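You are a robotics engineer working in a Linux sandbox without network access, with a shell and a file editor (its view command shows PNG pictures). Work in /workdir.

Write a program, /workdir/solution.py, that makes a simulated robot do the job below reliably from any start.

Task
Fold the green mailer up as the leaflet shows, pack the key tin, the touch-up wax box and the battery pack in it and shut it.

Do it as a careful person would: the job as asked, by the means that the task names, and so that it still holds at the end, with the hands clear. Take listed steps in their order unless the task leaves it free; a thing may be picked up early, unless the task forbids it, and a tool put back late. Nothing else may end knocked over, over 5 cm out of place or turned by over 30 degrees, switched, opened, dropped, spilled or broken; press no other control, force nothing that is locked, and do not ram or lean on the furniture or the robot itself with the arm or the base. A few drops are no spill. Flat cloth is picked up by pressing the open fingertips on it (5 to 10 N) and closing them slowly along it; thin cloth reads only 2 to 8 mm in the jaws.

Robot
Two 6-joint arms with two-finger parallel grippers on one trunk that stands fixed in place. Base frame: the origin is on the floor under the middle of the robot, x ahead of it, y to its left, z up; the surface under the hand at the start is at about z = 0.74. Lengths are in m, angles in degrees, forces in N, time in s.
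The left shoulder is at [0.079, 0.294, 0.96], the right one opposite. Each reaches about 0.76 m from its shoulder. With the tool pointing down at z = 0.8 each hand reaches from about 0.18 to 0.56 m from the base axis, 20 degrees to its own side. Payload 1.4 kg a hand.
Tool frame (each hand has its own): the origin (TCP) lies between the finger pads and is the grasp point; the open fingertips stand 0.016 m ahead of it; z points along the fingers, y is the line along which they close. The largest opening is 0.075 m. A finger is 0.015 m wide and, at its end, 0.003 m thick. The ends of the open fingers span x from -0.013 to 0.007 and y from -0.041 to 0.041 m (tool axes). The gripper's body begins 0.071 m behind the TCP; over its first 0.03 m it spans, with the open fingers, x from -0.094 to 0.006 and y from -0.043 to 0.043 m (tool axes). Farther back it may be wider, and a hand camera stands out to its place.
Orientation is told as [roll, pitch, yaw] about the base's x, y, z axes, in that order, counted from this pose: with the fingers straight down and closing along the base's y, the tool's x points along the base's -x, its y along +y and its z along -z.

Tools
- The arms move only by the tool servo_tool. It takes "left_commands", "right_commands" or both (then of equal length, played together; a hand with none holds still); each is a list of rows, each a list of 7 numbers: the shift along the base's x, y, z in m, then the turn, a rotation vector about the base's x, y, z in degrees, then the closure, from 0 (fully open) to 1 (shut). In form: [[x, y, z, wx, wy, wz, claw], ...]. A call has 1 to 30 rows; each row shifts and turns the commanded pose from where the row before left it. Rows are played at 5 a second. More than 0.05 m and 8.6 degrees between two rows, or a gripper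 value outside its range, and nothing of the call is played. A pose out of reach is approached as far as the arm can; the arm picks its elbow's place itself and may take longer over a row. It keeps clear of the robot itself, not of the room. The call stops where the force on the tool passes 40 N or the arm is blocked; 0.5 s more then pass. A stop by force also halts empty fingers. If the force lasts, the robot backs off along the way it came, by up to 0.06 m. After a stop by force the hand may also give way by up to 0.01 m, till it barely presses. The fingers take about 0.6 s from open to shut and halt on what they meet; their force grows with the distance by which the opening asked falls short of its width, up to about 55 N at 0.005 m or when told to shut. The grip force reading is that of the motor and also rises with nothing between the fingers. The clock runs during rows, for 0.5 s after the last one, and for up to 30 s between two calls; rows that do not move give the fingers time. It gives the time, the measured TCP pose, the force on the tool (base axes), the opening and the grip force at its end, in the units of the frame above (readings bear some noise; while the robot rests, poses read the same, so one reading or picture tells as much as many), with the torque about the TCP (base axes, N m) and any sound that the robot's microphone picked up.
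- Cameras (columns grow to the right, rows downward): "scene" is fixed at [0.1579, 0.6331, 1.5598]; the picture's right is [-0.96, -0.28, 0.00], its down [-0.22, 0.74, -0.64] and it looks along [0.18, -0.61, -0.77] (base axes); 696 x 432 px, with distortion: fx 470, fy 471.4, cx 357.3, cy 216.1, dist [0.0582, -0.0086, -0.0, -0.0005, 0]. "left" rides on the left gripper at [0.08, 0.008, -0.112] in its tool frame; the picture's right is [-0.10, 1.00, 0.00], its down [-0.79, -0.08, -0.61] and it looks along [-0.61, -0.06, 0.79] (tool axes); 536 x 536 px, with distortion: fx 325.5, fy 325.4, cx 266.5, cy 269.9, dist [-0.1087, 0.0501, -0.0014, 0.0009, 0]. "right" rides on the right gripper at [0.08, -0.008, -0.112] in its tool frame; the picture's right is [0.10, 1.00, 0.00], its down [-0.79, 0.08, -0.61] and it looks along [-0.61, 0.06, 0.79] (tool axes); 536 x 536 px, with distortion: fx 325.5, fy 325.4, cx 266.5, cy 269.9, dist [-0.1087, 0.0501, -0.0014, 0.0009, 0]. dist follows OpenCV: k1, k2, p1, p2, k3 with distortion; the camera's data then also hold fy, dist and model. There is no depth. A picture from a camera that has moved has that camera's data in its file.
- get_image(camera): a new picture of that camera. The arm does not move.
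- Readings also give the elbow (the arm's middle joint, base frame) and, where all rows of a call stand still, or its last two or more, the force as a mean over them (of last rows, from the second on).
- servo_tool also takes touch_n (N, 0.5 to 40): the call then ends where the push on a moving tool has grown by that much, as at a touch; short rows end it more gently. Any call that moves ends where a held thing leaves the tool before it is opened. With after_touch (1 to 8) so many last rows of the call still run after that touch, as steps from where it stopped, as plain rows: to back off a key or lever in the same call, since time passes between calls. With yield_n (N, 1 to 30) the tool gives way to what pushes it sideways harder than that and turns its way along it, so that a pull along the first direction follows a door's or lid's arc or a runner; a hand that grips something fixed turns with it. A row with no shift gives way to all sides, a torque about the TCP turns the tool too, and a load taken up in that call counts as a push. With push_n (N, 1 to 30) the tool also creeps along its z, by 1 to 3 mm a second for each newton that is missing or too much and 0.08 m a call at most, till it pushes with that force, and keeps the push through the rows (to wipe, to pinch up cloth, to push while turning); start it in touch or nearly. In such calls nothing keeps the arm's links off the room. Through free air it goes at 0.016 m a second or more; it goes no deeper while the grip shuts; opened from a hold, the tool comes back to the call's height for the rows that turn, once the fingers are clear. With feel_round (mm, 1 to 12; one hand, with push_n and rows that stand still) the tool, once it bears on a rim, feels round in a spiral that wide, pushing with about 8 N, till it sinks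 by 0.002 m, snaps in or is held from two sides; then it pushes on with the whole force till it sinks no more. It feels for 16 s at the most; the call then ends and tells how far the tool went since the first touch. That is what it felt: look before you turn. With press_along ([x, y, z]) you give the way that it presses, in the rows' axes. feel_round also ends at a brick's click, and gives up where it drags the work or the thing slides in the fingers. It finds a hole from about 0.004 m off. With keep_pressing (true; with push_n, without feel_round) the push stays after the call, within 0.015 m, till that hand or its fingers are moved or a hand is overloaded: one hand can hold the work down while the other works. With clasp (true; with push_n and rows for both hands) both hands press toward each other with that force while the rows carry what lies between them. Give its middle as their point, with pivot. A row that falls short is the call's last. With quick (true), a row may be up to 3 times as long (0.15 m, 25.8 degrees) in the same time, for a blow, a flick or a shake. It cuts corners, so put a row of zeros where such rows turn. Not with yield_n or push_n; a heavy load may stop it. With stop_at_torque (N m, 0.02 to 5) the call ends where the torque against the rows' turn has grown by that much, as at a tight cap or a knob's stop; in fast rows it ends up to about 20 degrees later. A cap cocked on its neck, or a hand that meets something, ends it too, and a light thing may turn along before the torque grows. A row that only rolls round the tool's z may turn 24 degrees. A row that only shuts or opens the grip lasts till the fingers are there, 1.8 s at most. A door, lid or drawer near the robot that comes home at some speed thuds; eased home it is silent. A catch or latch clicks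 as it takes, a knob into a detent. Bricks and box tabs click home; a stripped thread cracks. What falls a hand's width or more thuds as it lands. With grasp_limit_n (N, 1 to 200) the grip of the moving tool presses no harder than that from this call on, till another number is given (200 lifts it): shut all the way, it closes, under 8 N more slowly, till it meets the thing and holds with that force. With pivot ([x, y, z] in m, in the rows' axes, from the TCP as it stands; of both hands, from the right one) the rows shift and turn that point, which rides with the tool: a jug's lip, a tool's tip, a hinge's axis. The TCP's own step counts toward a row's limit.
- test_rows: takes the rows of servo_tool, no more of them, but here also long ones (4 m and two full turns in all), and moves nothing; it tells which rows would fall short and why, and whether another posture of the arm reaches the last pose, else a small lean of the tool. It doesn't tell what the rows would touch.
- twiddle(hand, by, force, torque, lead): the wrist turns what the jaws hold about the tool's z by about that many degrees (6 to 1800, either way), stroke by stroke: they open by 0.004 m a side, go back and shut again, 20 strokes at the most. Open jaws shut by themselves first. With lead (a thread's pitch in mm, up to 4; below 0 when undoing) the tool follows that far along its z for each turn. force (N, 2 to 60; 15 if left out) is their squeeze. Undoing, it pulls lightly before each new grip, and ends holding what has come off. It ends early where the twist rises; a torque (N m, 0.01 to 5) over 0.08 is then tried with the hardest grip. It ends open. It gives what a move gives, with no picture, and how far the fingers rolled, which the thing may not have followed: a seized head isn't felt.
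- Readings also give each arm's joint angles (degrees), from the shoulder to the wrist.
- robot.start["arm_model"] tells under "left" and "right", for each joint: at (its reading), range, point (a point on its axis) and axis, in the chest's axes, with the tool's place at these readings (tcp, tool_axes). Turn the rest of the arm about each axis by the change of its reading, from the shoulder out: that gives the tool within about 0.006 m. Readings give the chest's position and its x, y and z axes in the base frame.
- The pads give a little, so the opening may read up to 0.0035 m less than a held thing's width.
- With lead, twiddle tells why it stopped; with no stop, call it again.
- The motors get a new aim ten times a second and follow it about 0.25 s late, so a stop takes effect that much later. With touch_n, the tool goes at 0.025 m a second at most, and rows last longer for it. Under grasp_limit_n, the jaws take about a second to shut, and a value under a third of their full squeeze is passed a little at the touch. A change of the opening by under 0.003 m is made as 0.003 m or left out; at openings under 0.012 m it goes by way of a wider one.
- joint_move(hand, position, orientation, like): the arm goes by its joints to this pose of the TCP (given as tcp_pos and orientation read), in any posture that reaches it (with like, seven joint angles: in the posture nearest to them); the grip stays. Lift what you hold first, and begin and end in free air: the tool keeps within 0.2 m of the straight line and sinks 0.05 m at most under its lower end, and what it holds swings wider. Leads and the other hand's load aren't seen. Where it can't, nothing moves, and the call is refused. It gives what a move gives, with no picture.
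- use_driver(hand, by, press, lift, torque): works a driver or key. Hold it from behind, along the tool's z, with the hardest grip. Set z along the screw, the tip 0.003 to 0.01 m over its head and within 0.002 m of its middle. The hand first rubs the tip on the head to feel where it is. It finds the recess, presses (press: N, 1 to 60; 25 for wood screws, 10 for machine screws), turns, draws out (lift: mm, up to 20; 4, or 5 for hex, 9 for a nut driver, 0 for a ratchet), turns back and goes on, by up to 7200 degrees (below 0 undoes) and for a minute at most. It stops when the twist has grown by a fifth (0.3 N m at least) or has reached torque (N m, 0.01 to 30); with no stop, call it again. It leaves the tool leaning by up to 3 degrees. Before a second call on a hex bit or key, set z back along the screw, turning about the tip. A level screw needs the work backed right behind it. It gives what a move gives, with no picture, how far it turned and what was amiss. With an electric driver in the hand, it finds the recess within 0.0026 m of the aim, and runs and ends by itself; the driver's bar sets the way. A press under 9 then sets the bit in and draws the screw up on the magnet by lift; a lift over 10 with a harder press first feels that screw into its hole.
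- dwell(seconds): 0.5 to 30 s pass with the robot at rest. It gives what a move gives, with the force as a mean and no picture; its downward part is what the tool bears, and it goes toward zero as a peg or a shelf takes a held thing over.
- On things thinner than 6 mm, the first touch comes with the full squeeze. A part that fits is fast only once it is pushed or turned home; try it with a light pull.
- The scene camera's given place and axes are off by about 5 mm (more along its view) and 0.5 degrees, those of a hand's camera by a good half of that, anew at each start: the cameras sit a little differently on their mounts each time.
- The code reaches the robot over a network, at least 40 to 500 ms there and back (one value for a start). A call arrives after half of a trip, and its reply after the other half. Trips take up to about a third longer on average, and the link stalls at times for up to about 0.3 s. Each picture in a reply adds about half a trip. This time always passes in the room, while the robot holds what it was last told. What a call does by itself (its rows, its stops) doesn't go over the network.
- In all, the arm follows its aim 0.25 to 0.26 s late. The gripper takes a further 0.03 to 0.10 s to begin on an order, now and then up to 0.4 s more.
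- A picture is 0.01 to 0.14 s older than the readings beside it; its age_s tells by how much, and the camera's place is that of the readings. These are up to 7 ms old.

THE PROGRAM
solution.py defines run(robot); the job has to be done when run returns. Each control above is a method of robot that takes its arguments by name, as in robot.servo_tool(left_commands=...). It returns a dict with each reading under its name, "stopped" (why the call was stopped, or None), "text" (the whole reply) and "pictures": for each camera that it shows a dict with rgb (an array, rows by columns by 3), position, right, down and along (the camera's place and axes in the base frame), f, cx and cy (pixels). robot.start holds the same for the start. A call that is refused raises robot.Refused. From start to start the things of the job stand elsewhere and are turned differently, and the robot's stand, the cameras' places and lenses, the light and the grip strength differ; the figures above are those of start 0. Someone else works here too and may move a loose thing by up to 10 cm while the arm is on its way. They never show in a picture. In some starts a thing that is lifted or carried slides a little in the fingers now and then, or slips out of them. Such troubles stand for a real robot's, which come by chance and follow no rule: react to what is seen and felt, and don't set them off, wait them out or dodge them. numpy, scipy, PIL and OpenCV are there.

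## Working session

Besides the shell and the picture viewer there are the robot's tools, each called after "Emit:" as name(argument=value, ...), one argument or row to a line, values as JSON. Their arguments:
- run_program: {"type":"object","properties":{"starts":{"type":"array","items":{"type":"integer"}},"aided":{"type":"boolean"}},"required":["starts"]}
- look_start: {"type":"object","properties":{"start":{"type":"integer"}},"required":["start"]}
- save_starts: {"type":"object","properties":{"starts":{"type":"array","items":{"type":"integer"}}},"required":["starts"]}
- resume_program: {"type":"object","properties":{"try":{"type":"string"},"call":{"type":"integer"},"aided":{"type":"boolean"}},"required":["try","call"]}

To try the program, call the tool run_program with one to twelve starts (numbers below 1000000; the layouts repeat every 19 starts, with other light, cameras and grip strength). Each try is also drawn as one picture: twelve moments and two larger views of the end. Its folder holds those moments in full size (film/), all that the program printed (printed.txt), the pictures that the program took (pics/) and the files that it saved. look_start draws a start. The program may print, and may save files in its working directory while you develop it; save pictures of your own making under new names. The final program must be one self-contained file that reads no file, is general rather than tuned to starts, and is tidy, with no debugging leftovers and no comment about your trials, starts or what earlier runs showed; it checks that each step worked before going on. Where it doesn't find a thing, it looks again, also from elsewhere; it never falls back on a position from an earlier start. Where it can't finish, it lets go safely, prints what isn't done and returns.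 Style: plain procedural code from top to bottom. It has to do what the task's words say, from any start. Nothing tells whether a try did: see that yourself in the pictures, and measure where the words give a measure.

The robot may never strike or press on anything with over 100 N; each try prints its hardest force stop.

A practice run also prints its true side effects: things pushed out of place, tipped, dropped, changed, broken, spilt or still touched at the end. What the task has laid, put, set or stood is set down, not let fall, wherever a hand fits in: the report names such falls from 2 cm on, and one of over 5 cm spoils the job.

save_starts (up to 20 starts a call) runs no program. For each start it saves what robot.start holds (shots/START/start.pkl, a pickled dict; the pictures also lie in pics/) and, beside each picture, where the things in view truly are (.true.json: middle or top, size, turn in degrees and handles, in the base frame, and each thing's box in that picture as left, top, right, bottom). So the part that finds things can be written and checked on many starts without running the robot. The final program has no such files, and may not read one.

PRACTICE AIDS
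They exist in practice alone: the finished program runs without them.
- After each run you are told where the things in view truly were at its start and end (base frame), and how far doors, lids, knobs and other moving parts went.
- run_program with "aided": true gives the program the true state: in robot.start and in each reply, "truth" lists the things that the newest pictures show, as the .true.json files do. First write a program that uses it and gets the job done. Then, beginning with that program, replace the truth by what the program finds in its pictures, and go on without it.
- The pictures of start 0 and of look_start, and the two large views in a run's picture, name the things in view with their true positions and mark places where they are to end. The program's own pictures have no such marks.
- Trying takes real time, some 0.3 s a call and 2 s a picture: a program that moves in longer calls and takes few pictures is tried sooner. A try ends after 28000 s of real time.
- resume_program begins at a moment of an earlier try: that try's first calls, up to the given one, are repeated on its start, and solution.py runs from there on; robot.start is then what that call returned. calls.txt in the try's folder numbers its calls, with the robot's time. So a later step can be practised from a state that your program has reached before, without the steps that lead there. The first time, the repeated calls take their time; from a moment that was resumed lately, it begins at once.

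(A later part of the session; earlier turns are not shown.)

```bash
cd /workdir/src; cat d_motion.py e_find.py
```

```text
# ---------------------------------------------------------------- moving

STIFFNESS = vec(5200, 5200, 4000, 330, 300, 170)


def begin(robot):
    S.robot, S.reply = robot, robot.start
    S.aim = {h: read_pose(robot.start, h) for h in HANDS}
    S.gap = {h: OPENING for h in HANDS}
    S.clicks, S.carried, S.pressed_home = 0, None, False
    begin_estimate()


def pad(sign, gap):
    """The end of one finger's pad, in the tool's frame."""
    return vec(0, sign * gap / 2, 16)


def at(point, R, tip=TIP):
    """The TCP pose that puts a point of the tool at a point of the mailer's frame."""
    origin, axes = mailer_frame()
    return origin + axes @ (np.asarray(point, float) - R @ tip), axes @ R


def pushing(h, point, R, force, tip=TIP):
    """The pose to ask of the soft joints, so that the tool stands at the point and pushes with this force."""
    p, R = at(point, R, tip)
    q, spare = arm_angles(h, p, R)
    if spare < -3:
        raise Trouble("a place is out of the %s hand's reach" % h)
    _, _, points, axes = arm_chain(h, q)
    return arm_pose(h, q + np.cross(axes, p + R @ tip - points) @ mailer_frame()[1] @ force / STIFFNESS)


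def reached(h, p, R):
    """Where the tool truly is when it reads this pose."""
    q = arm_angles(h, p, R)[0]
    return arm_pose(h, q + joint_error(h, q))


def true_pose(h):
    return reached(h, *read_pose(S.reply, h))


def tip_place(h, tip=TIP):
    """Where a point of the tool is, in the mailer's frame."""
    p, R = true_pose(h)
    return in_mailer_frame(p + R @ tip)


def aim_for(h, pose):
    q = arm_angles(h, *pose)[0]
    q, spare = arm_angles(h, *arm_pose(h, q - joint_error(h, q)))
    if spare < 0.5 or arm_angles(h, *pose)[1] < -3:
        raise Trouble("a place is out of the %s hand's reach" % h)
    return arm_pose(h, q)


def ease(h, pose, gap=OPENING):
    """How far a pose is from the end of the arm's range, and from the plate on the robot's chest."""
    q, spare = arm_angles(h, *pose)
    points = np.vstack(arm_parts(h, q, gap)[:5])
    plate = np.hypot(np.maximum(points[:, 0] - 165, 0), np.maximum(np.abs(points[:, 2] - 822) - 23, 0)).min()
    return min(spare, plate - 22)


def leaned(h, pose, tip=TIP):
    """The pose with the tool leaning about its tip, as far as the arm needs to reach there with ease."""
    p, R = pose
    point = p + R @ tip
    axis = unit(np.cross(point - [60, 300 * SIDE[h], 0], [0, 0, 1]))
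    for lean in range(0, 70, 3):
        tilted = turn(axis * lean) @ R
        if arm_angles(h, point - tilted @ tip, tilted)[1] > 9:
            return point - tilted @ tip, tilted
    return pose


def line(h, poses, step=30.0):
    """Rows along straight lines through the poses. A pose may carry the jaws' gap as a third item."""
    rows = [(*S.aim[h], S.gap[h])]
    for pose in poses:
        rows += steps(rows[-1], (*aim_for(h, pose[:2]), pose[2] if len(pose) > 2 else rows[-1][2]), step)
    return rows[1:]


def arc(h, poses, gap=None):
    """Rows along which all joints turn evenly from pose to pose. The jaws shut at once, but open late."""
    angles, path = [arm_angles(h, *pose)[0] for pose in [S.aim[h]] + [aim_for(h, pose) for pose in poses]], []
    for q0, q1 in zip(angles, angles[1:]):
        fine = [arm_pose(h, q0 + (q1 - q0) * k / 8) for k in range(9)]
        count = int(8 * max(max(np.linalg.norm(a[0] - b[0]) / 40, np.linalg.norm(turn_of(a[1] @ b[1].T)) / 8)
                            for a, b in zip(fine, fine[1:]))) + 1
        path += [arm_pose(h, q0 + (q1 - q0) * k / count) for k in range(1, count + 1)]
    gap = S.gap[h] if gap is None else gap
    return [(*pose, gap if 2 * k >= len(path) else min(gap, S.gap[h])) for k, pose in enumerate(path, 1)]


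def clearances(h, rows):
    """About how far the hand and the arm are from the standing parts of the mailer, at each of these true poses."""
    frames = list(panel_frames(S.x).values())
    card = np.vstack([card_points(S.x, 16)] + [t + MARK_AT[MARK_PANEL == i][::2] @ R[:, :2].T for i, (t, R) in enumerate(frames)])
    card, room = card[card[:, 2] > TABLE + 12], []
    for p, R, gap in rows:
        hulls = [ConvexHull(part).equations for part in arm_parts(h, arm_angles(h, p, R)[0], gap)[:7]]
        room.append(min((card @ faces[:, :3].T + faces[:, 3]).max(1).min(initial=99) for faces in hulls))
    return np.array(room)


def free_way(h, pose, gap=None):
    """Rows through free air to the pose, by a detour where the direct way would come too near the mailer."""
    ways = []
    for detour in ([], [rest_pose(h)], [far_pose(h)]):
        rows = arc(h, detour + [pose], gap)
        room = clearances(h, [(*reached(h, p, R), width) for p, R, width in rows])
        nearness = (np.maximum(22 - room, 0) ** 2).sum() / 20
        ways.append((len(rows) + nearness, rows))
        if nearness < 2:
            break
    return min(ways, key=lambda way: way[0])[1]


def steps(start, end, step=45.0, swivel=8.0):
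    """Rows along the straight line between two poses with their gaps."""
    (p0, R0, gap0), (p1, R1, gap1) = start, end
    w = turn_of(R1 @ R0.T)
    count = int(max(np.linalg.norm(p1 - p0) / step, np.linalg.norm(w) / swivel)) + 1
    return [(p0 + (p1 - p0) * k, turn(w * k) @ R0, gap0 + (gap1 - gap0) * k) for k in np.arange(1, count + 1) / count]


def play(paths, **options):
    """Plays rows for one hand or both. Tells whether all of them were played. Card that slips between the
    jaws stops a call like a lost thing; unless a thing is carried, the rows then go on."""
    while any(paths.values()):
        count, commands = min(30, max(len(rows) for rows in paths.values())), {}
        for h, rows in paths.items():
            commands[h + "_commands"] = []
            for p1, R1, gap in (rows + [rows[-1]] * count)[:count]:
                p0, R0 = S.aim[h]
                row = [*(p1 - p0) / 1000, *turn_of(R1 @ R0.T), np.clip(1 - gap / OPENING, 0, 1)]
                commands[h + "_commands"].append([float(value) for value in row])
                S.aim[h], S.gap[h] = (p1, R1), gap
        S.reply = S.robot.servo_tool(**commands, **options)
        stop = S.reply["stopped"] or ""
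        S.clicks += str(S.reply.get("heard")).count("click")
        if stop or any("out of reach" in key for key in S.reply):
            for h in HANDS if "force" in stop else paths:
                S.aim[h] = read_pose(S.reply, h)
            if "left the tool" not in stop or S.carried:
                return False
            row = re.search(r"row (\d+)", stop)
            done = int(row.group(1)) - 1 if row else count - 1
            paths = {h: rows[min(done, len(rows) - 1):] for h, rows in paths.items()}
            paths = {h: steps((*S.aim[h], rows[0][2]), rows[0]) + rows[1:] for h, rows in paths.items()}
        elif all(len(rows) <= count for rows in paths.values()):
            break
        else:
            paths = {h: rows[min(count, len(rows) - 1):] for h, rows in paths.items()}
    return True


def move(paths, **options):
    if not play(paths, **options):
        raise Trouble("a hand was stopped on its way")


def glide(h, poses, step=30.0):
    move({h: line(h, poses, step)})


def push(h, poses, step):
    """Like glide, where a stop by force is no harm. Tells whether the hand got to the end."""
    return play({h: line(h, poses, step)})


def travel(poses, gap=None, **options):
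    """Moves through free air. A hand that is stopped or falls short tries once more; if the other hand is in its
    way and idle, that one makes room first."""
    for near_enough in (9, 22):
        play({h: free_way(h, pose, gap) for h, pose in poses.items()}, **options)
        if all(np.linalg.norm(read_pose(S.reply, h)[0] - aim_for(h, pose)[0]) < near_enough for h, pose in poses.items()):
            return
        S.aim.update({h: read_pose(S.reply, h) for h in poses})
        for h in HANDS:
            if h not in poses and "other arm" in S.reply["text"] and S.gap[h] == OPENING and tip_place(h)[2] > 120:
                play({h: free_way(h, far_pose(h))})
    raise Trouble("a hand was stopped on its way")


def swing(h, pose, gap=None):
    travel({h: pose}, gap, grasp_limit_n=200)


def set_gap(h, gap, **options):
    play({h: [(*S.aim[h], gap)]}, **options)


def sided(h, R):
    """A pose of the left hand, as it is for the left hand or mirrored for the right one."""
    mirror = np.diag([1.0, SIDE[h], 1.0])
    return mirror @ R @ mirror


def far_pose(h):
    """A pose in which the arm leaves the scene camera a free view."""
    return (vec(225, 530, 990), rz(25) @ DOWN) if h == "left" else (vec(290, -420, 960), rz(10) @ DOWN)


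def rest_pose(h, back=0.0):
    """A pose above the mailer from which the hand's camera sees all of it; drawn back, it also stands lower."""
    x = max(np.clip(S.x[0] - 45, 300, 400) - 0.7 * back, 262)
    return vec(x, np.clip(S.x[1], -100, 100) + 125 * SIDE[h], 990 - back), sided(h, rz(-30) @ ry(-15 - back / 5) @ DOWN)


# ---------------------------------------------------------------- finding the mailer, the hands and the things

def placed(points, places):
    """The points of a body that lies on the table, for each of these places (x, y and yaw)."""
    c, s = np.cos(places[:, 2:] * RAD), np.sin(places[:, 2:] * RAD)
    x, y, z = np.moveaxis(points, -1, 0)
    return np.stack([places[:, :1] + c * x - s * y, places[:, 1:2] + s * x + c * y, TABLE + z + 0 * c], -1)


def shown_at(shots, images, points):
    """Sums over the pictures of the values at the points, and of how well the points are in view."""
    total = cover = 0
    for shot, image in zip(shots, images):
        camera = camera_of(shot, S.x)
        rays, pixels = points - camera[0], project(shot, camera, points)
        clear = sample(shot.clear, pixels) * (rays @ camera[1][:, 2] > 0.6 * np.linalg.norm(rays, axis=-1))
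        total, cover = total + sample(image, pixels) * clear, cover + clear
    return total, cover


def best_place(score, middle, spread, count):
    """Searches ever more narrowly for the place with the highest score."""
    rng = np.random.default_rng(0)
    tries = middle + rng.uniform(-1, 1, (count, 3)) * spread
    for step in (12, 7, 4, 2, 1, 0):
        scores = score(tries)
        best = tries[np.argsort(-scores)[:12]]
        tries = np.vstack([best, best[rng.integers(12, size=250)] + rng.normal(0, step, (250, 3))])
    return best[0], scores.max()


def match_mailer(shots, middle, spread):
    """The place at which the panels whose angles are known cover the most green, and how well they do."""
    points = in_mailer_frame(card_points(S.x, 27, ~CARRIES[unsure_hinges(20)].any(0)))

    def score(places):
        total, cover = shown_at(shots, [2 * shot.green - 1 for shot in shots], placed(points, places))
        return (total / np.maximum(cover, 1)).mean(1)

    return best_place(score, middle, spread, 8000)


def side_view(h, x, y, yaw, pitch):
    return leaned(h, (vec(x, y * SIDE[h], 965), sided(h, rz(yaw) @ ry(-pitch) @ DOWN)))


def wide_views():
    """Ever new pictures of the table: the scene with the arms out of the way, then from the hands."""
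    travel({h: far_pose(h) for h in HANDS}, OPENING)
    S.views = [take("scene")]
    yield S.views[-1:]
    for view in ((430, 260, -25, 10), (270, 320, -10, 0), (520, 200, 10, 10), (310, 120, -15, 3), (560, 220, -25, 10)):
        travel({h: side_view(h, *view) for h in HANDS})
        S.views += [take(h) for h in HANDS]
        yield S.views[-2:]


def find_mailer(middle, spread):
    for _ in wide_views():
        S.x[PLACE], share = match_mailer(S.views, middle, spread)
        may_have_moved(12, 4)
        if share > 0.6 and track(S.views[:1] + S.views[1:][-2:], 0.45):
            return
    raise Trouble("finding the mailer")


def look_from_above(twice=False):
    """Looks with both hands; twice, from two places, shows a wall that the first look sees edge-on."""
    shots = []
    for back in (85, 0) if twice else (0,):
        travel({h: rest_pose(h, back) for h in HANDS}, OPENING)
        shots += [take(h) for h in HANDS]
    return track(shots, 0.45)


def survey(*unsure):
    """Looks at the mailer with both hands, and searches for it if it isn't where it should be.
    The hinges that are named may stand at any angle."""
    expect("base", 0, 0)
    may_have_moved(3, 1)
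    may_have_bent(2, *NAMES[1:])
    may_have_bent(40, *unsure)
    if look_from_above(bool(unsure)):
        return
    for doubt in (0, 12):
        may_have_bent(doubt, *NAMES[1:])
        find_mailer(S.x[PLACE].copy(), vec(150, 150, 50))
        may_have_bent(40, *unsure)
        if look_from_above(True):
            return
    raise Trouble("making out the mailer's shape")


def find_fingertips(shot):
    """Corrects the camera's place on its mount from where the open fingertips show against the green card."""
    h = shot.name
    p, R = arm_pose(h, shot.q[h] + joint_error(h, shot.q[h]))
    camera, rows, misses = camera_of(shot, S.x), [], []
    for s in (1, -1):
        tip = p + R @ [6, s * (shot.gap[h] / 2 + 2), 16]
        pixel = project(shot, camera, tip)
        along = unit(pixel - project(shot, camera, tip - R @ [0, 5 * s * 0.3, 5]))
        a, b = np.meshgrid(np.arange(-26, 18, 0.25), np.arange(-22, 22, 0.25), indexing="ij")
        window = pixel + a[..., None] * along + b[..., None] * vec(along[1], -along[0])
        excess = sample(shot.excess, window)
        card = np.median(excess[-20:])
        labels = ndimage.label(excess < (card + np.percentile(excess[:40], 10)) / 2)[0]
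        finger = labels == np.argmax(np.bincount(labels[0], minlength=2)[1:]) + 1
        if np.median(sample(shot.green, window)[-20:]) < 0.8 or not finger.any() or a[finger].max() > 16:
            return False
        seen = window[finger & (a > a[finger].max() - 2)].mean(0)
        slopes = np.stack([project(shot, camera, tip + 0.1 * e) - pixel for e in np.eye(3)], -1) * 10
        J = np.zeros((2, len(S.x)))
        J[:, MOUNT[h]] = -np.hstack([slopes, np.cross(tip, slopes)]) @ camera[2][MOUNT[h]].T
        rows.append(J)
        misses.append(seen - pixel)
    correct(np.vstack(rows), np.concatenate(misses), 0.7)
    return True


def learn_arm(h):
    """Looks at the flat blank from several postures, which shows the errors of the arm's readings."""
    s = SIDE[h]
    middle = vec(np.clip(S.x[0], 300, 390), S.x[1], TABLE)
    swing(OTHER[h], far_pose(OTHER[h]))
    for shift, R in (((20, 80, 170), rz(-30) @ ry(-5)), ((0, 80, 120), rz(-80) @ ry(-5)),
                     ((30, 60, 130), rz(-50) @ ry(5) @ rx(-20)), ((10, 60, 100), rz(-50) @ ry(-20) @ rx(15)),
                     ((40, 30, 100), rz(10))):
        swing(h, leaned(h, (middle + vec(*shift) * [1, s, 1], sided(h, R @ DOWN))), OPENING)
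        look(h)
    for x in (0, 15, 30):
        swing(h, leaned(h, (vec(np.clip(S.x[0], 285, 420) + x, S.x[1], TABLE + 60), sided(h, rz(-20) @ ry(-8) @ DOWN))))
        shot = take(h)
        found = find_fingertips(shot)
        track([shot], 0.33)
        if found:
            break


def find_table(shots):
    """Finds the table's near, right and left edges: its top is light, and the floor round it is dark."""
    xs, ys = np.arange(100, 620, 8.0), np.arange(-520, 520, 8.0)
    points = block(xs, ys, (TABLE,))
    x, y, _ = in_mailer_frame(points).T
    total = cover = 0
    for shot in shots:
        (light, seen), (green, _) = (shown_at([shot], [image], points) for image in (shot.rgb[..., 0], shot.green))
        bare = (x > 0) & (np.abs(y) < 300) & (seen > 0.9) & (green < 0.1)
        if bare.sum() > 100:
            top = np.clip(6 * (light / np.percentile(light[bare], 70) - 0.5), -1, 1)
            total, cover = total + np.where(green > 0.5, 1, top) * (seen > 0.9), cover + (seen > 0.9)
    votes = (total / np.maximum(cover, 1) - 0.3).reshape(len(xs), len(ys))
    sums = votes[::-1].cumsum(0)[::-1].cumsum(1)
    near, right, left = np.unravel_index((sums[:, None] - sums[..., None]).argmax(), (len(xs), len(ys), len(ys)))
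    S.table = SimpleNamespace(near=xs[near] - 4, right=ys[right] + 4, left=ys[left] + 4)


def table_margin(points):
    x, y = points[..., 0], points[..., 1]
    return np.minimum(x - S.table.near, np.minimum(y - S.table.right, S.table.left - y))


def thing_colours(shot):
    """How much more red, and how much more yellow, each pixel is than the table."""
    logs = np.log(shot.rgb + 14)
    tints = np.stack([logs[..., 0] - logs[..., 1], logs[..., 1] - logs[..., 2]], -1)
    table = (shot.clear > 0) & (shot.green < 0.2) & (shot.rgb[..., 1] > 50) & (shot.rgb[..., 1] < 235)
    a, b = np.moveaxis(tints - (np.median(tints[table], axis=0) if table.any() else 0), -1, 0)
    maps = {"red": np.clip((a - b - 0.06) / 0.11, 0, 1) * (a > -0.12),
            "yellow": np.clip((b - np.abs(a) - 0.06) / 0.14, 0, 1) * (1 - shot.green)}
    return {colour: ndimage.grey_closing(image.astype(np.float32), 7 if shot.name in HANDS else 3) for colour, image in maps.items()}


def match_outline(shot, image, size, middle):
    """The place near the middle at which a block of this size covers the colour best, and how well it does.
    Its sides count for much, since glare can hide the colour of its top."""
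    half, share = vec(*size[:2]) / 2, np.linspace(-0.85, 0.85, 6)
    out = np.repeat([[1, 0], [-1, 0], [0, 1], [0, -1]], len(share), 0)
    edge = out + np.abs(out[:, ::-1]) * np.tile(share, 4)[:, None]
    rim, length, camera = edge * half, np.abs(out[:, ::-1]) @ half, camera_of(shot, S.x)

    def score(places):
        sums = np.zeros((3, 2, len(places)))
        eye = camera[0] - placed(np.c_[rim, 0 * length], places)
        yaw = np.arctan2(out[:, 1], out[:, 0]) + places[:, 2:] * RAD
        facing = (np.cos(yaw) * eye[..., 0] + np.sin(yaw) * eye[..., 1]) / np.linalg.norm(eye, axis=-1)
        side, top = np.clip(4 * facing - 0.5, 0, 1) * length / 20, size[2] + 0 * facing
        for part, ring, height, weight in (
                (0, rim, top / 4, side), (0, rim, top * 0.7, side), (1, rim / 2, top, 1), (1, rim - 2.5 * out, top, 1),
                (2, rim + 3 * out, top * (facing < 0), 1), (2, rim + 9 * out, top * (facing < 0), 1)):
            points = placed(np.dstack([np.broadcast_to(ring, (*yaw.shape, 2)), height]), places)
            sums[part] += (np.array(shown_at([shot], [image], points)) * weight).sum(2)
        sides, top, around = sums[:, 0] / np.maximum(sums[:, 1], [[6], [36], [24]])
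        sides = np.where(sums[0, 1] < 6, np.maximum(sides, top), sides)
        return 0.6 * sides + 0.4 * top - 1.5 * around

    return best_place(score, vec(*middle, 0), vec(28, 28, 90), 3000)


def spot_thing(shot, thing, middle, reach, enough):
    """Looks round the middle for the thing's colour, and takes the patch that has its outline rather than that
    of another thing. Gives how well it matches, or 0 if none matches well enough."""
    image = thing_colours(shot)[thing.colour]
    grid = np.stack(np.meshgrid(*(np.arange(m - reach, m + reach + 1, 5.0) for m in middle[:2]), TABLE + 10), -1)[:, :, 0]
    colour = shown_at([shot], [image], grid)[0]
    patches = ndimage.gaussian_filter(colour, 2.5) - ndimage.gaussian_filter(colour, 7)
    patches *= (patches == ndimage.maximum_filter(patches, 7)) & (np.abs(grid[..., 0] - 470) < 290) & (np.abs(grid[..., 1]) < 480)
    best = 0
    for i in np.argsort(-patches.ravel())[:min(4, (patches > 0.08).sum())]:
        fits = [(*match_outline(shot, image, size, grid.reshape(-1, 3)[i, :2]), size, other)
                for other in S.things if other.colour == thing.colour for size in other.ways_to_lie]
        place, score, size, which = max(fits, key=lambda fit: fit[1] - 0.004 * fit[2][2])
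        note(thing, fits)
        taken = any(other is not thing and is_packed(other) and np.linalg.norm(other.place[:2] - place[:2]) < 35
                    for other in S.things if other.colour == thing.colour)
        if which is thing and not taken and score > max(best, enough):
            best, thing.place, thing.size = score, place, size
    return best


def find_things(things):
    """Searches the table till each of these things has shown clearly. The mailer may hide them in part."""
    best = np.full(len(things), 0.55)
    for shots in wide_views():
        for shot in shots:
            shot = SimpleNamespace(**{**vars(shot), "clear": shot.clear * (shot.green < 0.9)})
            best = np.maximum(best, [spot_thing(shot, thing, vec(450, 0), 480, score) for thing, score in zip(things, best)])
        if best.min() > 0.85:
            return
    if best.min() == 0.55:
        raise Trouble("finding the %s" % things[best.argmin()].name)
```

View /workdir/runs/076_start163/film.png

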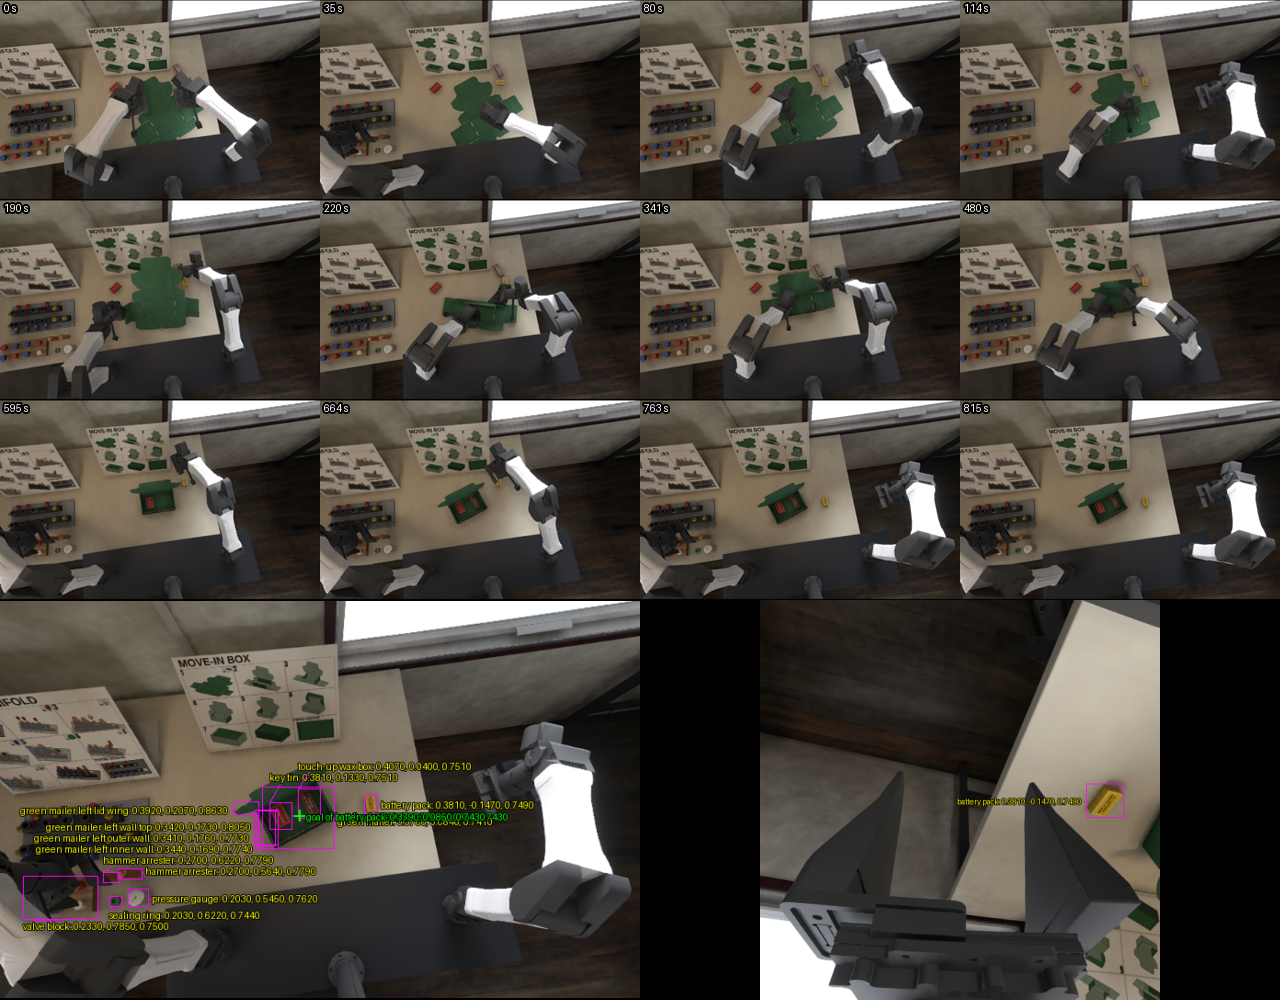

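```bash
cd /workdir/src; sed -n '/^def track/,$p' c_vision.py; cat h_close.py
```

```text
def track(shots, enough):
    """Brings the estimate up to date with pictures, also where the mailer has moved more than it should have.
    Tells whether a great enough share of the edges was found; the estimate stays as it was otherwise."""
    cov, fits = S.cov, []
    for shift, yaw, doubt in ((0, 0, 0), (10, 3, 5), (35, 8, 14)):
        S.cov = cov.copy()
        may_have_moved(shift, yaw)
        fits += [(fit.merit * (1 - doubt / 60) - doubt, fit) for fit in fit_all(shots)]
        best = max(fits, key=lambda entry: entry[0])[1]
        if best.found.sum() > (0.6 if shift else 0.72) * (best.shown.sum() + 9):
            break
    S.found, S.shown = best.found, best.shown
    seen = (S.found.sum() + 10) / (S.shown.sum() + 20) > enough
    S.x, S.cov = (best.x, best.cov) if seen else (S.x, cov)
    return seen


def look(name):
    return track([take(name)], 0.33)


def confirm(h):
    """Looks with a hand that is about to touch the mailer."""
    before = S.x[PLACE].copy()
    if not look(h) or np.linalg.norm(S.x[:2] - before[:2]) > 35:
        raise Trouble("the mailer is not where it was")


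def correct(J, miss, spread):
    gain = S.cov @ J.T @ np.linalg.inv(J @ S.cov @ J.T + np.eye(len(miss)) * spread ** 2)
    S.x, S.cov = S.x + gain @ miss, S.cov - gain @ J @ S.cov


# ---------------------------------------------------------------- shutting

def sideways(h, away=0.0):
    """Tool axes for the jaws to go round the standing lid from the side. Farther off, the tool turns a little
    to spare the wrist."""
    return sided(h, rz(2 + away / 9)) @ across(h, 0, 65 - away / 12)


def lid_grip(h, away=0.0):
    return at(on_panel("lid", spot(h, 176, 68, 0)) - away * sideways(h)[:, 2], sideways(h, away))


def hold_lid(h):
    """Pinches the lid across the flat wing."""
    swing(h, lid_grip(h, 100), 40)
    confirm(h)
    glide(h, [lid_grip(h, 85), lid_grip(h)], 20)
    set_gap(h, 0, grasp_limit_n=200)
    may_have_moved(4, 1.5)
    say(h); peek(h)


def release_lid(h):
    p, R = true_pose(h)
    glide(h, [(p, R), (p, R, 40), (p - 70 * R[:, 2], R)], 20)


def bend(h, panel, hinge, out, length, reach, most):
    """Pushes a wing or the flap forward round its crease with one finger. Past square, the other finger
    closes in behind the lid."""
    R, start = sideways(h), np.clip(angle(panel) - 20, 0, 72)

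    def pose(a, away=0.0, share=1.0):
        angles, gap = {panel: a}, 58 if a < 98 else reach * np.sin(a * RAD) + 8
        point, behind = (on_panel(panel, hinge + reach * out - d * UP, angles)
                         for d in (away + 2 + 3 * np.cos(a * RAD / 2) ** 2, 99))
        force = unit(point - behind) * share * crease_moment(a) * length / 190 / reach
        return (*pushing(h, point, R, force, pad(-SIDE[h], gap)), gap)

    p, axes, _ = pose(start, 19, 0)
    swing(h, (p - 70 * axes[:, 2], mailer_frame()[1] @ sideways(h, 110)), 58)
    confirm(h)
    glide(h, [pose(start, 19, 0)], 20)
    glide(h, [pose(a) for a in np.arange(most, start, -9)[::-1]], 12)
    say(h); peek(h)
    if most < 120:
        glide(h, [pose(a, 3, 0) for a in (80, 65, 50, 35)], 15)


def fold_flap(h, most):
    """Folds the flap only so far that its spring will press it against the front wall, which keeps the lid shut."""
    hold_lid(OTHER[h])
    bend(h, "flap", spot(h, 236.3, 20, 0), vec(1, 0, 0), 165, 42, most)
    expect("flap", 58, 8)
    back_out(h, 80)
    release_lid(OTHER[h])


def fold_wing(h):
    """Pinches a wing flat against the lid, so that it will spring back to a little past square."""
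    hinge, out = spot(h, 166, 87.2, 0), spot(h, 0, 1, 0)
    bend(h, h + " wing", hinge, out, 105, 36, 135)
    glide(h, [(*at(on_panel("lid", hinge - 26 * out + (gap / 2 - 6) * UP), sideways(h)), gap) for gap in (38, 30, 22, 14)], 12)
    set_gap(h, 0, grasp_limit_n=200)
    say(h); peek(h)
    expect(h + " wing", 100, 5)
    may_have_moved(4, 1.5)


def release_wing(h):
    """Opens the jaws round the lid and the wing, which springs back, and draws the hand off."""
    p, R = true_pose(h)
    forward = mailer_frame()[1] @ vec(-1, 0, 0)
    glide(h, [(p, R)] + [(p + forward * (gap / 2 - 6), R, gap) for gap in (14, 34, 54, 72)]
          + [(p + mailer_frame()[1] @ spot(h, -30, 110, 20), R)], 20)


def fold_wings():
    """One hand holds the lid while the other folds its wing, and then by that wing's pinch."""
    h = "right" if angle("right wing") > angle("left wing") + 20 else "left"
    hold_lid(OTHER[h])
    fold_wing(h)
    release_lid(OTHER[h])
    fold_wing(OTHER[h])
    for h in HANDS:
        release_wing(h)
    may_have_moved(6, 3)


def lid_force(point, moment, toward_hinge=0.0):
    """The force at a point of the lid that turns it down with this moment."""
    lever = (point - on_panel("lid", vec(122.1, 0, 0))) * [1, 0, 1]
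    return ry(-90) @ unit(lever) * moment / np.linalg.norm(lever) - unit(lever) * toward_hinge


def ridge_pose(h, slope, flap, toward_hinge, away=0.0):
    """The hand's pose astride the flap's crease, with one fingertip on the lid and one on the flap. A push
    toward the lid's hinge keeps the fingers from sliding off. On a steep lid the jaws stand askew, which spares the wrist."""
    angles = {"lid": slope, "flap": flap}
    ridge, behind, before = (on_panel(name, vec(236.3 + d, 0, -HALF_CARD), angles) for name, d in (("lid", 0), ("lid", -49), ("flap", 37)))
    span = behind - before
    back = np.arctan2(span[2], span[0]) / RAD
    z = across(h, max(back, np.interp(slope, (0, 20), (-12, -26))), np.interp(slope, (35, 60), (54, 45)))[:, 2]
    span[1] = -span @ z / z[1]
    gap, y = min(np.linalg.norm(span), OPENING), SIDE[h] * unit(span)
    middle = ridge + (behind - ridge) * gap / np.linalg.norm(span) - unit(span) * gap / 2
    force = lid_force(middle, 0.92 * crease_moment(slope, S.lid_rest), toward_hinge)
    pose = pushing(h, middle + away * ry(-back) @ UP, np.c_[np.cross(y, z), y, z], force, vec(6, 0, 16))
    return (*pose, gap - 2 * (gap < 70))


def follow_lid(h):
    """Pushes the lid on with the finger that lies on it, while the other one rises over the front wall."""
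    def pose(slope, back, gap, moment):
        point = on_panel("lid", vec(187, 0, -HALF_CARD), {"lid": slope})
        return (*pushing(h, point, across(h, back, 45), lid_force(point, moment), vec(6, SIDE[h] * gap / 2, 16)), gap)

    for row in ((70, 12, 56, 400), (78, 2, 64, 520), (85, -4, 75, 640)):
        push(h, [pose(*row)], 5)
        say(h); peek(OTHER[h])
    ease_off(h, 10 * UP, 70 * UP)


def behind_box(h, x, y):
    return at(spot(h, x, y, 55), sided(h, rz(2) @ rx(-66) @ DOWN), vec(6, 0, 16))


def tuck_flap():
    """Squeezes the flap toward the lid, and lowers the two till the flap's end is behind the front wall.
    With a lid that already leans far forward this would push the box away, so the other hand then backs it."""
    h = "left" if S.x[2] > 0 else "right"
    o, S.lid_rest = OTHER[h], np.clip(angle("lid"), 0, 48)
    backed = S.lid_rest > 18

    def lower(*stages):
        for slope, flap, force in stages:
            paths = {h: line(h, [ridge_pose(h, max(slope, S.lid_rest), flap, force)], 5)}
            if backed:
                paths[o] = line(o, [behind_box(o, 63 - 1.6 * force, 15)], 6)
            move(paths)
            say(h); peek(o)

    if backed:
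        swing(o, behind_box(o, 82, 140), 0)
        glide(o, [behind_box(o, 82, 15), behind_box(o, 62, 15)], 20)
    else:
        swing(o, rest_pose(o, 85), OPENING)
    p, R, _ = ridge_pose(h, S.lid_rest, 60, 0, 32)
    swing(h, (p - 60 * R[:, 2], ry(-8) @ R), OPENING)
    confirm(h)
    glide(h, [ridge_pose(h, S.lid_rest, 60, 0, away) for away in (32, 10)], 15)
    lower((4, 62, 2.7), (9, 70, 4), (13, 80, 5.8), (16, 90, 7.5), (19, 102, 9.6), (22, 112, 10.3), (33, 112, 6.6), (43, 112, 4.2))
    expect("lid", max(45, S.lid_rest), 8)
    expect("flap", 108, 10)
    if not backed:
        may_have_moved(8, 3)
        confirm(o)
        if angle("flap") < 103:
            raise Trouble("the flap is not bent far enough")
    lower((52, 112, 2.9), (60, 112, 1.9), (68, 112, 1.7))
    follow_lid(h)
    expect("lid", 86, 8)
    expect("flap", 92, 5)
    may_have_moved(10, 3)
    if backed:
        ease_off(o, vec(15, 0, 0), spot(o, 15, 60, 60))


def press_lid(h):
    def pose(slope, moment):
        point = on_panel("lid", vec(212, 0, -5), {"lid": slope})
        return pushing(h, point, across(h, 8, 25), lid_force(point, moment))

    start = min(angle("lid"), 88)
    p, R = pose(start, 0)
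    swing(OTHER[h], far_pose(OTHER[h]))
    swing(h, (p + 50 * UP, R), 0)
    confirm(h)
    glide(h, [(p + 8 * UP, R)], 20)
    push(h, [pose(slope, 950) for slope in np.linspace(start, 91, 4)] + [pose(91, 1400)], 5)
    say(h); peek(h)
    S.pressed_home = tip_place(h)[2] < 66
    ease_off(h, 10 * UP, 70 * UP)
    expect("lid", 90, 2)
    expect("flap", 90, 2)
    may_have_moved(4, 2)
```

```bash
cd /workdir; for s in 210 211; do echo "=== $s"; grep -B6 -A12 'is not held' runs/076_start$s/log.txt | cut -c1-150; done; cat src/dry.py | head -150
```

```text
=== 210
   l t612 aim[-69.1 110.5  45.8] at[-42.8  97.5  66. ] F[-1. -0. 27.] gap9.4
  TRUE  Linn=100 Ltop=81
 #51 lrlr t624 434/535 d[ -4 -14   1] box[426  22   0] T[439 15 -1] Lout=89 Ltop=90/81 Linn=90/98 Rtop=90/78 Rinn=90/101
== DONE locking the left side t 623.5 call 318
    key [546 261  19] 0.98 0.78 [ 563  252 -163]
   l t644 aim[119.8 238.9   6.5] at[130.5 244.2  15.6] F[ 1.  0. 11.] gap0.0
packing the key tin: the key tin is not held
    key [531 289  23] 1.00 0.62 0.82 0.64 [ 544  285 -158]
    key [ 615 -233   94] 0.60 0.80 0.91 0.89 [ 544  285 -158]
    key [ 614 -225  -83] 0.60 0.80 0.93 0.89 [ 544  285 -158]
    key [784 482 -71] 0.47 0.35 0.52 0.49 [ 544  285 -158]
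    key [525 293  24] 0.97 0.55 0.87 0.78 [ 544  285 -158]
   l t664 aim[ 99.5 271.1   6.5] at[ 98.2 271.9   8.3] F[ 0. -0.  2.] gap41.0
 #52 l t670 42/47 d[-1  1  0] box[427  20   0] T[439 15 -1] Ltop=90/81 Linn=90/98 Rtop=90/78 Rinn=90/101
 #53 l t673 105/132 d[-1 -1 -1] box[427  21   0] T[439 15 -1] Ltop=90/81 Linn=90/98 Rtop=90/78 Rinn=90/101
   l t677 aim[ 4.  45.  10.2] at[ 3.4 45.8 14. ] F[-2.  1.  9.] gap41.0
== DONE packing the key tin t 684.6 call 346
    tou [ 626 -262  -86] 0.73 0.80 0.60 0.95 [ 633 -272  -86]
   r t698 aim[ 121.1 -265.4   -0.8] at[ 156.8 -266.6   15.3] F[ 5. -1. 10.] gap0.0
=== 211
    bat [ 292 -292  -21] 1.00 [ 311 -276  158]
    key [288 314 -22] 1.00 0.66 [283 321 159]
   l t73 aim[  2.  297.9   6.5] at[  2.4 298.3   6.7] F[ 3. -1.  1.] gap41.4
    key [359 355  -1] 1.00 0.65 [ 348  364 -179]
    tou [ 505 -204  -21] 0.65 0.88 [ 518 -183  160]
   r t91 aim[ 217.4 -220.9    6.5] at[ 217.7 -221.6    7.1] F[-1. -0.  1.] gap0.0
making room for the blank: the touch-up wax box is not held
    tou [ 417 -211  -20] 0.57 0.85 0.89 0.62 [ 426 -205  162]
    tou [ 417 -211  -20] 0.57 0.85 0.89 0.71 [ 426 -205  162]
    tou [658 483 -16] 0.33 0.37 0.44 0.51 [ 426 -205  162]
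    bat [ 300 -287  -25] 0.91 [ 311 -276  158]
    tou [ 418 -222  -15] 0.62 0.62 0.60 0.52 [ 426 -205  162]
    tou [ 412 -247  -15] 0.60 0.93 0.78 1.00 [ 426 -205  162]
    tou [ 412 -247  -16] 0.64 0.94 0.77 1.00 [ 426 -205  162]
    key [357 356  -1] 0.99 0.65 0.58 0.80 [ 348  364 -179]
    tou [ 407 -231  -21] 0.61 0.89 0.91 0.85 [ 426 -205  162]
    tou [ 406 -231  -20] 0.61 0.89 0.91 0.84 [ 426 -205  162]
    bat [ 293 -292  -24] 1.00 [ 311 -276  158]
 #14 s t109 141/163 d[0 0 0] box[287  16   0] T[290 26 2] 
    tou [ 412 -223  -19] 0.64 0.92 0.59 0.77 [ 426 -205  162]
   r t122 aim[ 123.7 -239.6    6.5] at[ 125.1 -239.7    5.6] F[3. 2. 4.] gap31.4
    tou [ 410 -315   -1] 0.64 0.96 0.55 0.93 [ 428 -294 -179]
    bat [ 291 -290  -20] 1.00 [ 311 -276  158]
   r t138 aim[   1.5 -305.3    6.5] at[   1.1 -304.5    5.6] F[ 0. -0.  0.] gap30.1
 !! 144.2 stopped in row 5 (right hand): the held thing left the tool; the comma {}
making room for the blank: the battery pack is not held
    tou [ 418 -312    2] 0.56 0.86 0.83 0.33 [ 428 -294 -179]
    tou [ 418 -311    1] 0.56 0.86 0.83 0.31 [ 428 -294 -179]
    tou [658 483 -18] 0.35 0.37 0.44 0.51 [ 428 -294 -179]
    bat [ 458 -203  -68] 0.83 0.83 0.89 [ 501 -224 -179]
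    bat [ 489 -240    4] 0.97 0.97 0.60 [ 501 -224 -179]
    tou [ 413 -315   -2] 0.88 1.00 0.61 0.67 [ 428 -294 -179]
    bat [ 488 -247    2] 1.00 0.82 1.00 [ 501 -224 -179]
    key [356 355  -1] 0.99 0.66 0.58 0.77 [ 348  364 -179]
    bat [ 484 -223  -18] 0.60 0.54 0.49 [ 501 -224 -179]
    tou [ 410 -315   -1] 0.57 0.98 0.69 0.93 [ 428 -294 -179]
    tou [ 410 -315   -2] 0.57 0.98 0.69 0.93 [ 428 -294 -179]
    bat [ 483 -247    0] 0.99 0.78 0.99 [ 501 -224 -179]
"""kinematic dry run of solution.py with clearance log.  dry.py START [-c] [-v]"""
import sys,pickle,json,os,runpy,io,contextlib,traceback,numpy as np
from scipy.spatial import cKDTree,ConvexHull
from scipy.spatial.transform import Rotation
LOW={}
def main(n,coll,verbose):
    os.makedirs('/tmp/dry',exist_ok=True); os.chdir('/tmp/dry')
    g=runpy.run_path('/workdir/solution.py')['run'].__globals__; S=g['S']; H=g['HANDS']; g['DEV'].pics=False; g['DEV'].dry=True
    st=pickle.load(open(f'/workdir/shots/{n}/start.pkl','rb')); T={}
    for c in ['scene','left','right']:
        for t in json.load(open(f'/workdir/shots/{n}/pics/000_{c}.true.json'))['things']: T[t['name']]=t
    g['DEV'].T=T; m=T['green mailer']; log={}; snaps={}
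    def bx(x,y,z,d=9):
        G=np.stack(np.meshgrid(*[np.linspace(a,b,max(2,int(abs(b-a)/d)+1)) for a,b in (x,y,z)],indexing='ij'),-1)
        k=np.ones(G.shape[:3],bool); k[1:-1,1:-1,1:-1]=False; return G[k]
    def local(h,gap):
        out={}
        for s,nm in((1,'f+'),(-1,'f-')):
            P=[]
            for z in np.r_[np.arange(16,-20,-3.),np.arange(-20,-72,-5.)]:
                x0=np.interp(-z,[-16,40,66],[-6,-50,-94]); t=np.interp(-z,[-16,0,45,66],[2.5,6,22,22])
                for x in np.linspace(x0,6,max(3,int((6-x0)/7))): P+=[(x,s*gap/2,z),(x,s*(gap/2+t*np.interp(x,[-94,-20],[.5,1])),z)]
            out[nm]=np.array(P)
        a=np.radians(np.arange(0,360,20)); s=g['SIDE'][h]
        out['body']=np.vstack([bx((-94,6),(-45,45),(-101,-71))]+[np.c_[-44+31*np.cos(a),31*np.sin(a),a*0+z] for z in range(-105,-200,-12)])
        out['cam']=np.vstack([bx((76,102),(-13+8*s,13+8*s),(-134,-108)),bx((-14,80),(-6,6),(-130,-118))])
        return out
    cache={}
    def cloud(h,p,R,gap):
        k=(h,round(gap/2)); cache.setdefault(k,None)
        if cache[k] is None: cache[k]=local(h,2*k[1])
        C={a:b@R.T+p for a,b in cache[k].items()}; q=g['arm_angles'](h,p,R)[0]; _,_,P,ax=g['arm_chain'](h,q); w=p-R@[44,0,166.3]; tb=g['tube']
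        C['wrist']=np.vstack([tb(w-30*g['SIDE'][h]*ax[4],w+90*g['SIDE'][h]*ax[4],30),tb(w,P[3],34)]); C['fore']=np.vstack([tb(P[3],(P[2]+P[3])/2,38),tb(P[2],(P[2]+P[3])/2,40)]); return C
    def pd(P,V):
        E=np.roll(V,-1,0)-V; d=P[:,None,:2]-V
        t=np.clip((d*E).sum(-1)/(E*E).sum(-1),0,1); e=np.linalg.norm(d-t[...,None]*E,axis=-1).min(1)
        z=np.abs(P[:,2])-1.4
        return np.where(g['inside'](P[:,:2],V),z,np.hypot(e,np.maximum(z,0)))
    def where():
        fs=[f for f in traceback.extract_stack() if f.filename.endswith('solution.py') and f.name not in('f','play','_play','move','push','travel','glide','swing','set_gap','run','<dictcomp>','slide','hop','press','hold')] or [f for f in traceback.extract_stack() if f.name=='run']
        return '>'.join(f.name for f in fs[:-1][-1:])+'>'+fs[-1].name+'['+fs[-1].line[:34]+']'
    class F:
        start=dict(st,truth=list(T.values())); t=0; calls=0; Refused=KeyboardInterrupt
        pose={h:g['read_pose'](st,h) for h in H}; gap={h:75. for h in H}
        def rep(s):
            r={k:v for k,v in st.items() if k!='pictures'}; r['time']=round(s.t,1); s.calls+=1; r['stopped']=None; r['text']=''
            for h in H:
                p,R=s.pose[h]; low=min((p+R@[x,y*s.gap[h]/2,16])[2] for x in(-6,6) for y in(-1,1))
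                r[h+'_tcp_pos']=list((p+[0,0,max(0,741.5-low)])/1000); r[h+'_orientation']=list(Rotation.from_matrix(R@g['DOWN']).as_euler('xyz',degrees=True)); r[h+'_finger_gap']=max(s.gap[h],2.5,S.carried.size[1] if getattr(S,'carried',0) else 0)/1000; r[h+'_contact_force']=[0,0,20*(low<747.5)]
            return r
        def servo_tool(s,**k):
            rows={h:np.array(k[h+'_commands']) for h in H if h+'_commands' in k}; tag=where(); L=log.setdefault(tag,{})
            for i in range(len(next(iter(rows.values())))):
                s.t+=.2
                for h,a in rows.items():
                    assert len(a)<=30 and np.linalg.norm(a[i,:3])<.05 and np.linalg.norm(a[i,3:6])<8.6
                    p,R=s.pose[h]; s.pose[h]=p+a[i,:3]*1000,g['turn'](a[i,3:6])@R; s.gap[h]=75*(1-a[i,6])
                    sp=g['arm_angles'](h,*s.pose[h])[1]
                    if sp<4: L[h[0]+' range']=min(L.get(h[0]+' range',99),sp)
                if not coll: continue
                C={h:cloud(h,*s.pose[h],s.gap[h]) for h in H}; x=S.x.copy()
                for h in rows:
                    P=np.vstack(list(C[h].values())); P=P[P[:,2]<740+34]-[x[0],x[1],740]
                    if len(P): LOW.setdefault(tag,[]).append(P)
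                for h in H:
                    near=[(np.linalg.norm(p-s.pose[h][0]),k) for k,(hh,p,a) in enumerate(g['DEV'].marks) if hh==h]
                    if near and min(near)[0]<10 and any(w in tag for w in('sweep','fold_front','fold_ears','press_ear','wrap','shut','lower')):
                        for nm,v in g['DEV'].marks[min(near)[1]][2].items(): x[g['ANGLE'][nm]]=v
                Fr=g['panel_frames'](x)
                def put(k,d,lim):
                    if d<lim:
                        if d<L.get(k,99)-.5: snaps[tag+' '+k]=(C,Fr)
                        L[k]=min(L.get(k,99),d)
                d,j=cKDTree(np.vstack(list(C['left'].values()))).query(np.vstack(list(C['right'].values())),distance_upper_bound=40); i2=d.argmin()
                if d[i2]<32:
                    nm=lambda h,i:np.repeat(list(C[h]),[len(v) for v in C[h].values()])[i]
                    put(f"l.{nm('left',j[i2])}~r.{nm('right',i2)}",d[i2],32)
                for h in rows:
                    for k2,P in C[h].items():
                        put(f'{h[0]}.{k2}/plate',np.hypot(np.maximum(P[:,0]-165,0),np.maximum(np.maximum(P[:,2]-845,800-P[:,2]),0)).min(),16)
                        if k2[0]!='f' or k2=='fore': put(f'{h[0]}.{k2}/table',P[:,2].min()-740,22)
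                        if coll>1 or k2 not in('f+','f-'):
                            for nm,V in zip(g['NAMES'],g['OUTLINES']):
                                t,R=Fr[nm]; Q=(P-t)@R; Q=Q[np.abs(Q[:,2])<12]
                                if len(Q): put(f'{h[0]}.{k2}/{g["short"](nm)}',pd(Q,V).min(),8 if k2 not in('f+','f-') else 3)
            s.t+=.7; return s.rep()
        def dwell(s,seconds): s.t+=seconds; return s.rep()
        def get_image(s,camera): return {'pictures':{camera:st['pictures'][camera]},'time':s.t}
    g['DEV'].quiet=True
    def track(shot,enough):
        if S.cov[g['ANGLE']['lid'],g['ANGLE']['lid']]>900: S.x[g['ANGLE']['lid']]=g['angle']('lid')
        if S.cov[g['ANGLE']['front'],g['ANGLE']['front']]>900 and g['angle']('front')>60: S.x[:3]+=eval(os.environ.get('OFF','-25,-10,-12'))
        S.cov=np.eye(62)*.1
        S.found=np.full(17,50); S.shown=np.full(17,55); return .9
    g['track']=track; g['match_mailer']=lambda *a:(np.array([m['centre'][0]*1000,m['centre'][1]*1000,m['yaw']+90]),1); g['find_fingertips']=lambda s:True; g['peek']=lambda *a,**k:None
    def spot_thing(shots,thing,*a):
        if thing.place is None: t=T[thing.name]; thing.place=np.array([t['centre'][0]*1000,t['centre'][1]*1000,t['yaw']])
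        else: thing.place=thing.place.copy()
        return 1.
    g['spot_thing']=spot_thing
    ld=g['load']
    def load(robot,f,*a):
        ld(robot,f,*a); F.pose=dict(S.aim); F.gap=dict(S.gap); S.x[20:]=0; S.reply=robot.rep()
    g['load']=load
    if os.path.exists('/workdir/src/dry_hooks.py'): exec(open('/workdir/src/dry_hooks.py').read(),g)
    f=F(); buf=io.StringIO()
    try:
        with contextlib.redirect_stdout(buf): g['run'](f)
        print(n,'dry ok',round(f.t),f.calls)
    except Exception as e:
        tb=traceback.extract_tb(e.__traceback__); print(n,repr(e),[(x.name,x.lineno) for x in tb if x.filename.endswith('solution.py')],tb[-1].line[:100])
    if verbose: print(buf.getvalue())
    else: print(''.join(l+'\n' for l in buf.getvalue().splitlines() if 'ot done' in l or ': ' in l or 'DRY' in l),end='')
    for tag,L in log.items():
        if L: print('  ',tag,' '.join(f'{k}:{v:.0f}' for k,v in L.items()))
    if '-l' in sys.argv:
        np.save('/tmp/low.npy',np.vstack([p for P in LOW.values() for p in P]))
        for tag,P in LOW.items():
            P=np.vstack(P); P=P[np.abs(P[:,1])>140]
            if len(P): print('LOW',tag,P.min(0).round(),P.max(0).round())
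    want=[x[2:] for x in sys.argv if x.startswith('-p')]
    if want:
        import cv2,re; rows=[]
        for w in want:
            k=[k for k in snaps if re.search(w,k)][0]; C,Fr=snaps[k]; o,A=g['mailer_frame'](); views=[]
            for ax,c in (((1,0),(0,-10)),((0,2),(-10,140)),((1,2),(0,140))):
                im=np.full((330,480,3),255,np.uint8); sg=-1 if ax[0]==1 else 1
                px=lambda P:np.rint(np.c_[240+sg*(((P-o)@A)[:,ax[0]]-c[0]),165-(((P-o)@A)[:,ax[1]]-c[1])]).astype(np.int32)
                for nm,V in zip(g['NAMES'],g['OUTLINES']): cv2.polylines(im,[px(Fr[nm][0]+V@Fr[nm][1][:,:2].T)],True,(0,150,0),1)
                for h in H:
                    for part,P in C[h].items():
                        for Q in ([P] if part not in('body','wrist') else [P[:-144],P[-144:]] if part=='body' else [P[:60],P[60:]]): cv2.polylines(im,[cv2.convexHull(px(Q))],True,(200,0,0) if h=='left' else (0,0,200),1)
                cv2.putText(im,k[-40:] if not views else 'XYZ'[ax[0]]+'XYZ'[ax[1]],(3,12),0,.45,(0,0,0)); views.append(im)
            rows.append(np.hstack(views))
        cv2.imwrite('/workdir/v/a.png',np.vstack(rows))
a=sys.argv[1:]
for n in (range(19) if a[0]=='all' else map(int,a[0].split(','))): main(n,2 if '-f' in a else '-c' in a,'-v' in a)
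```

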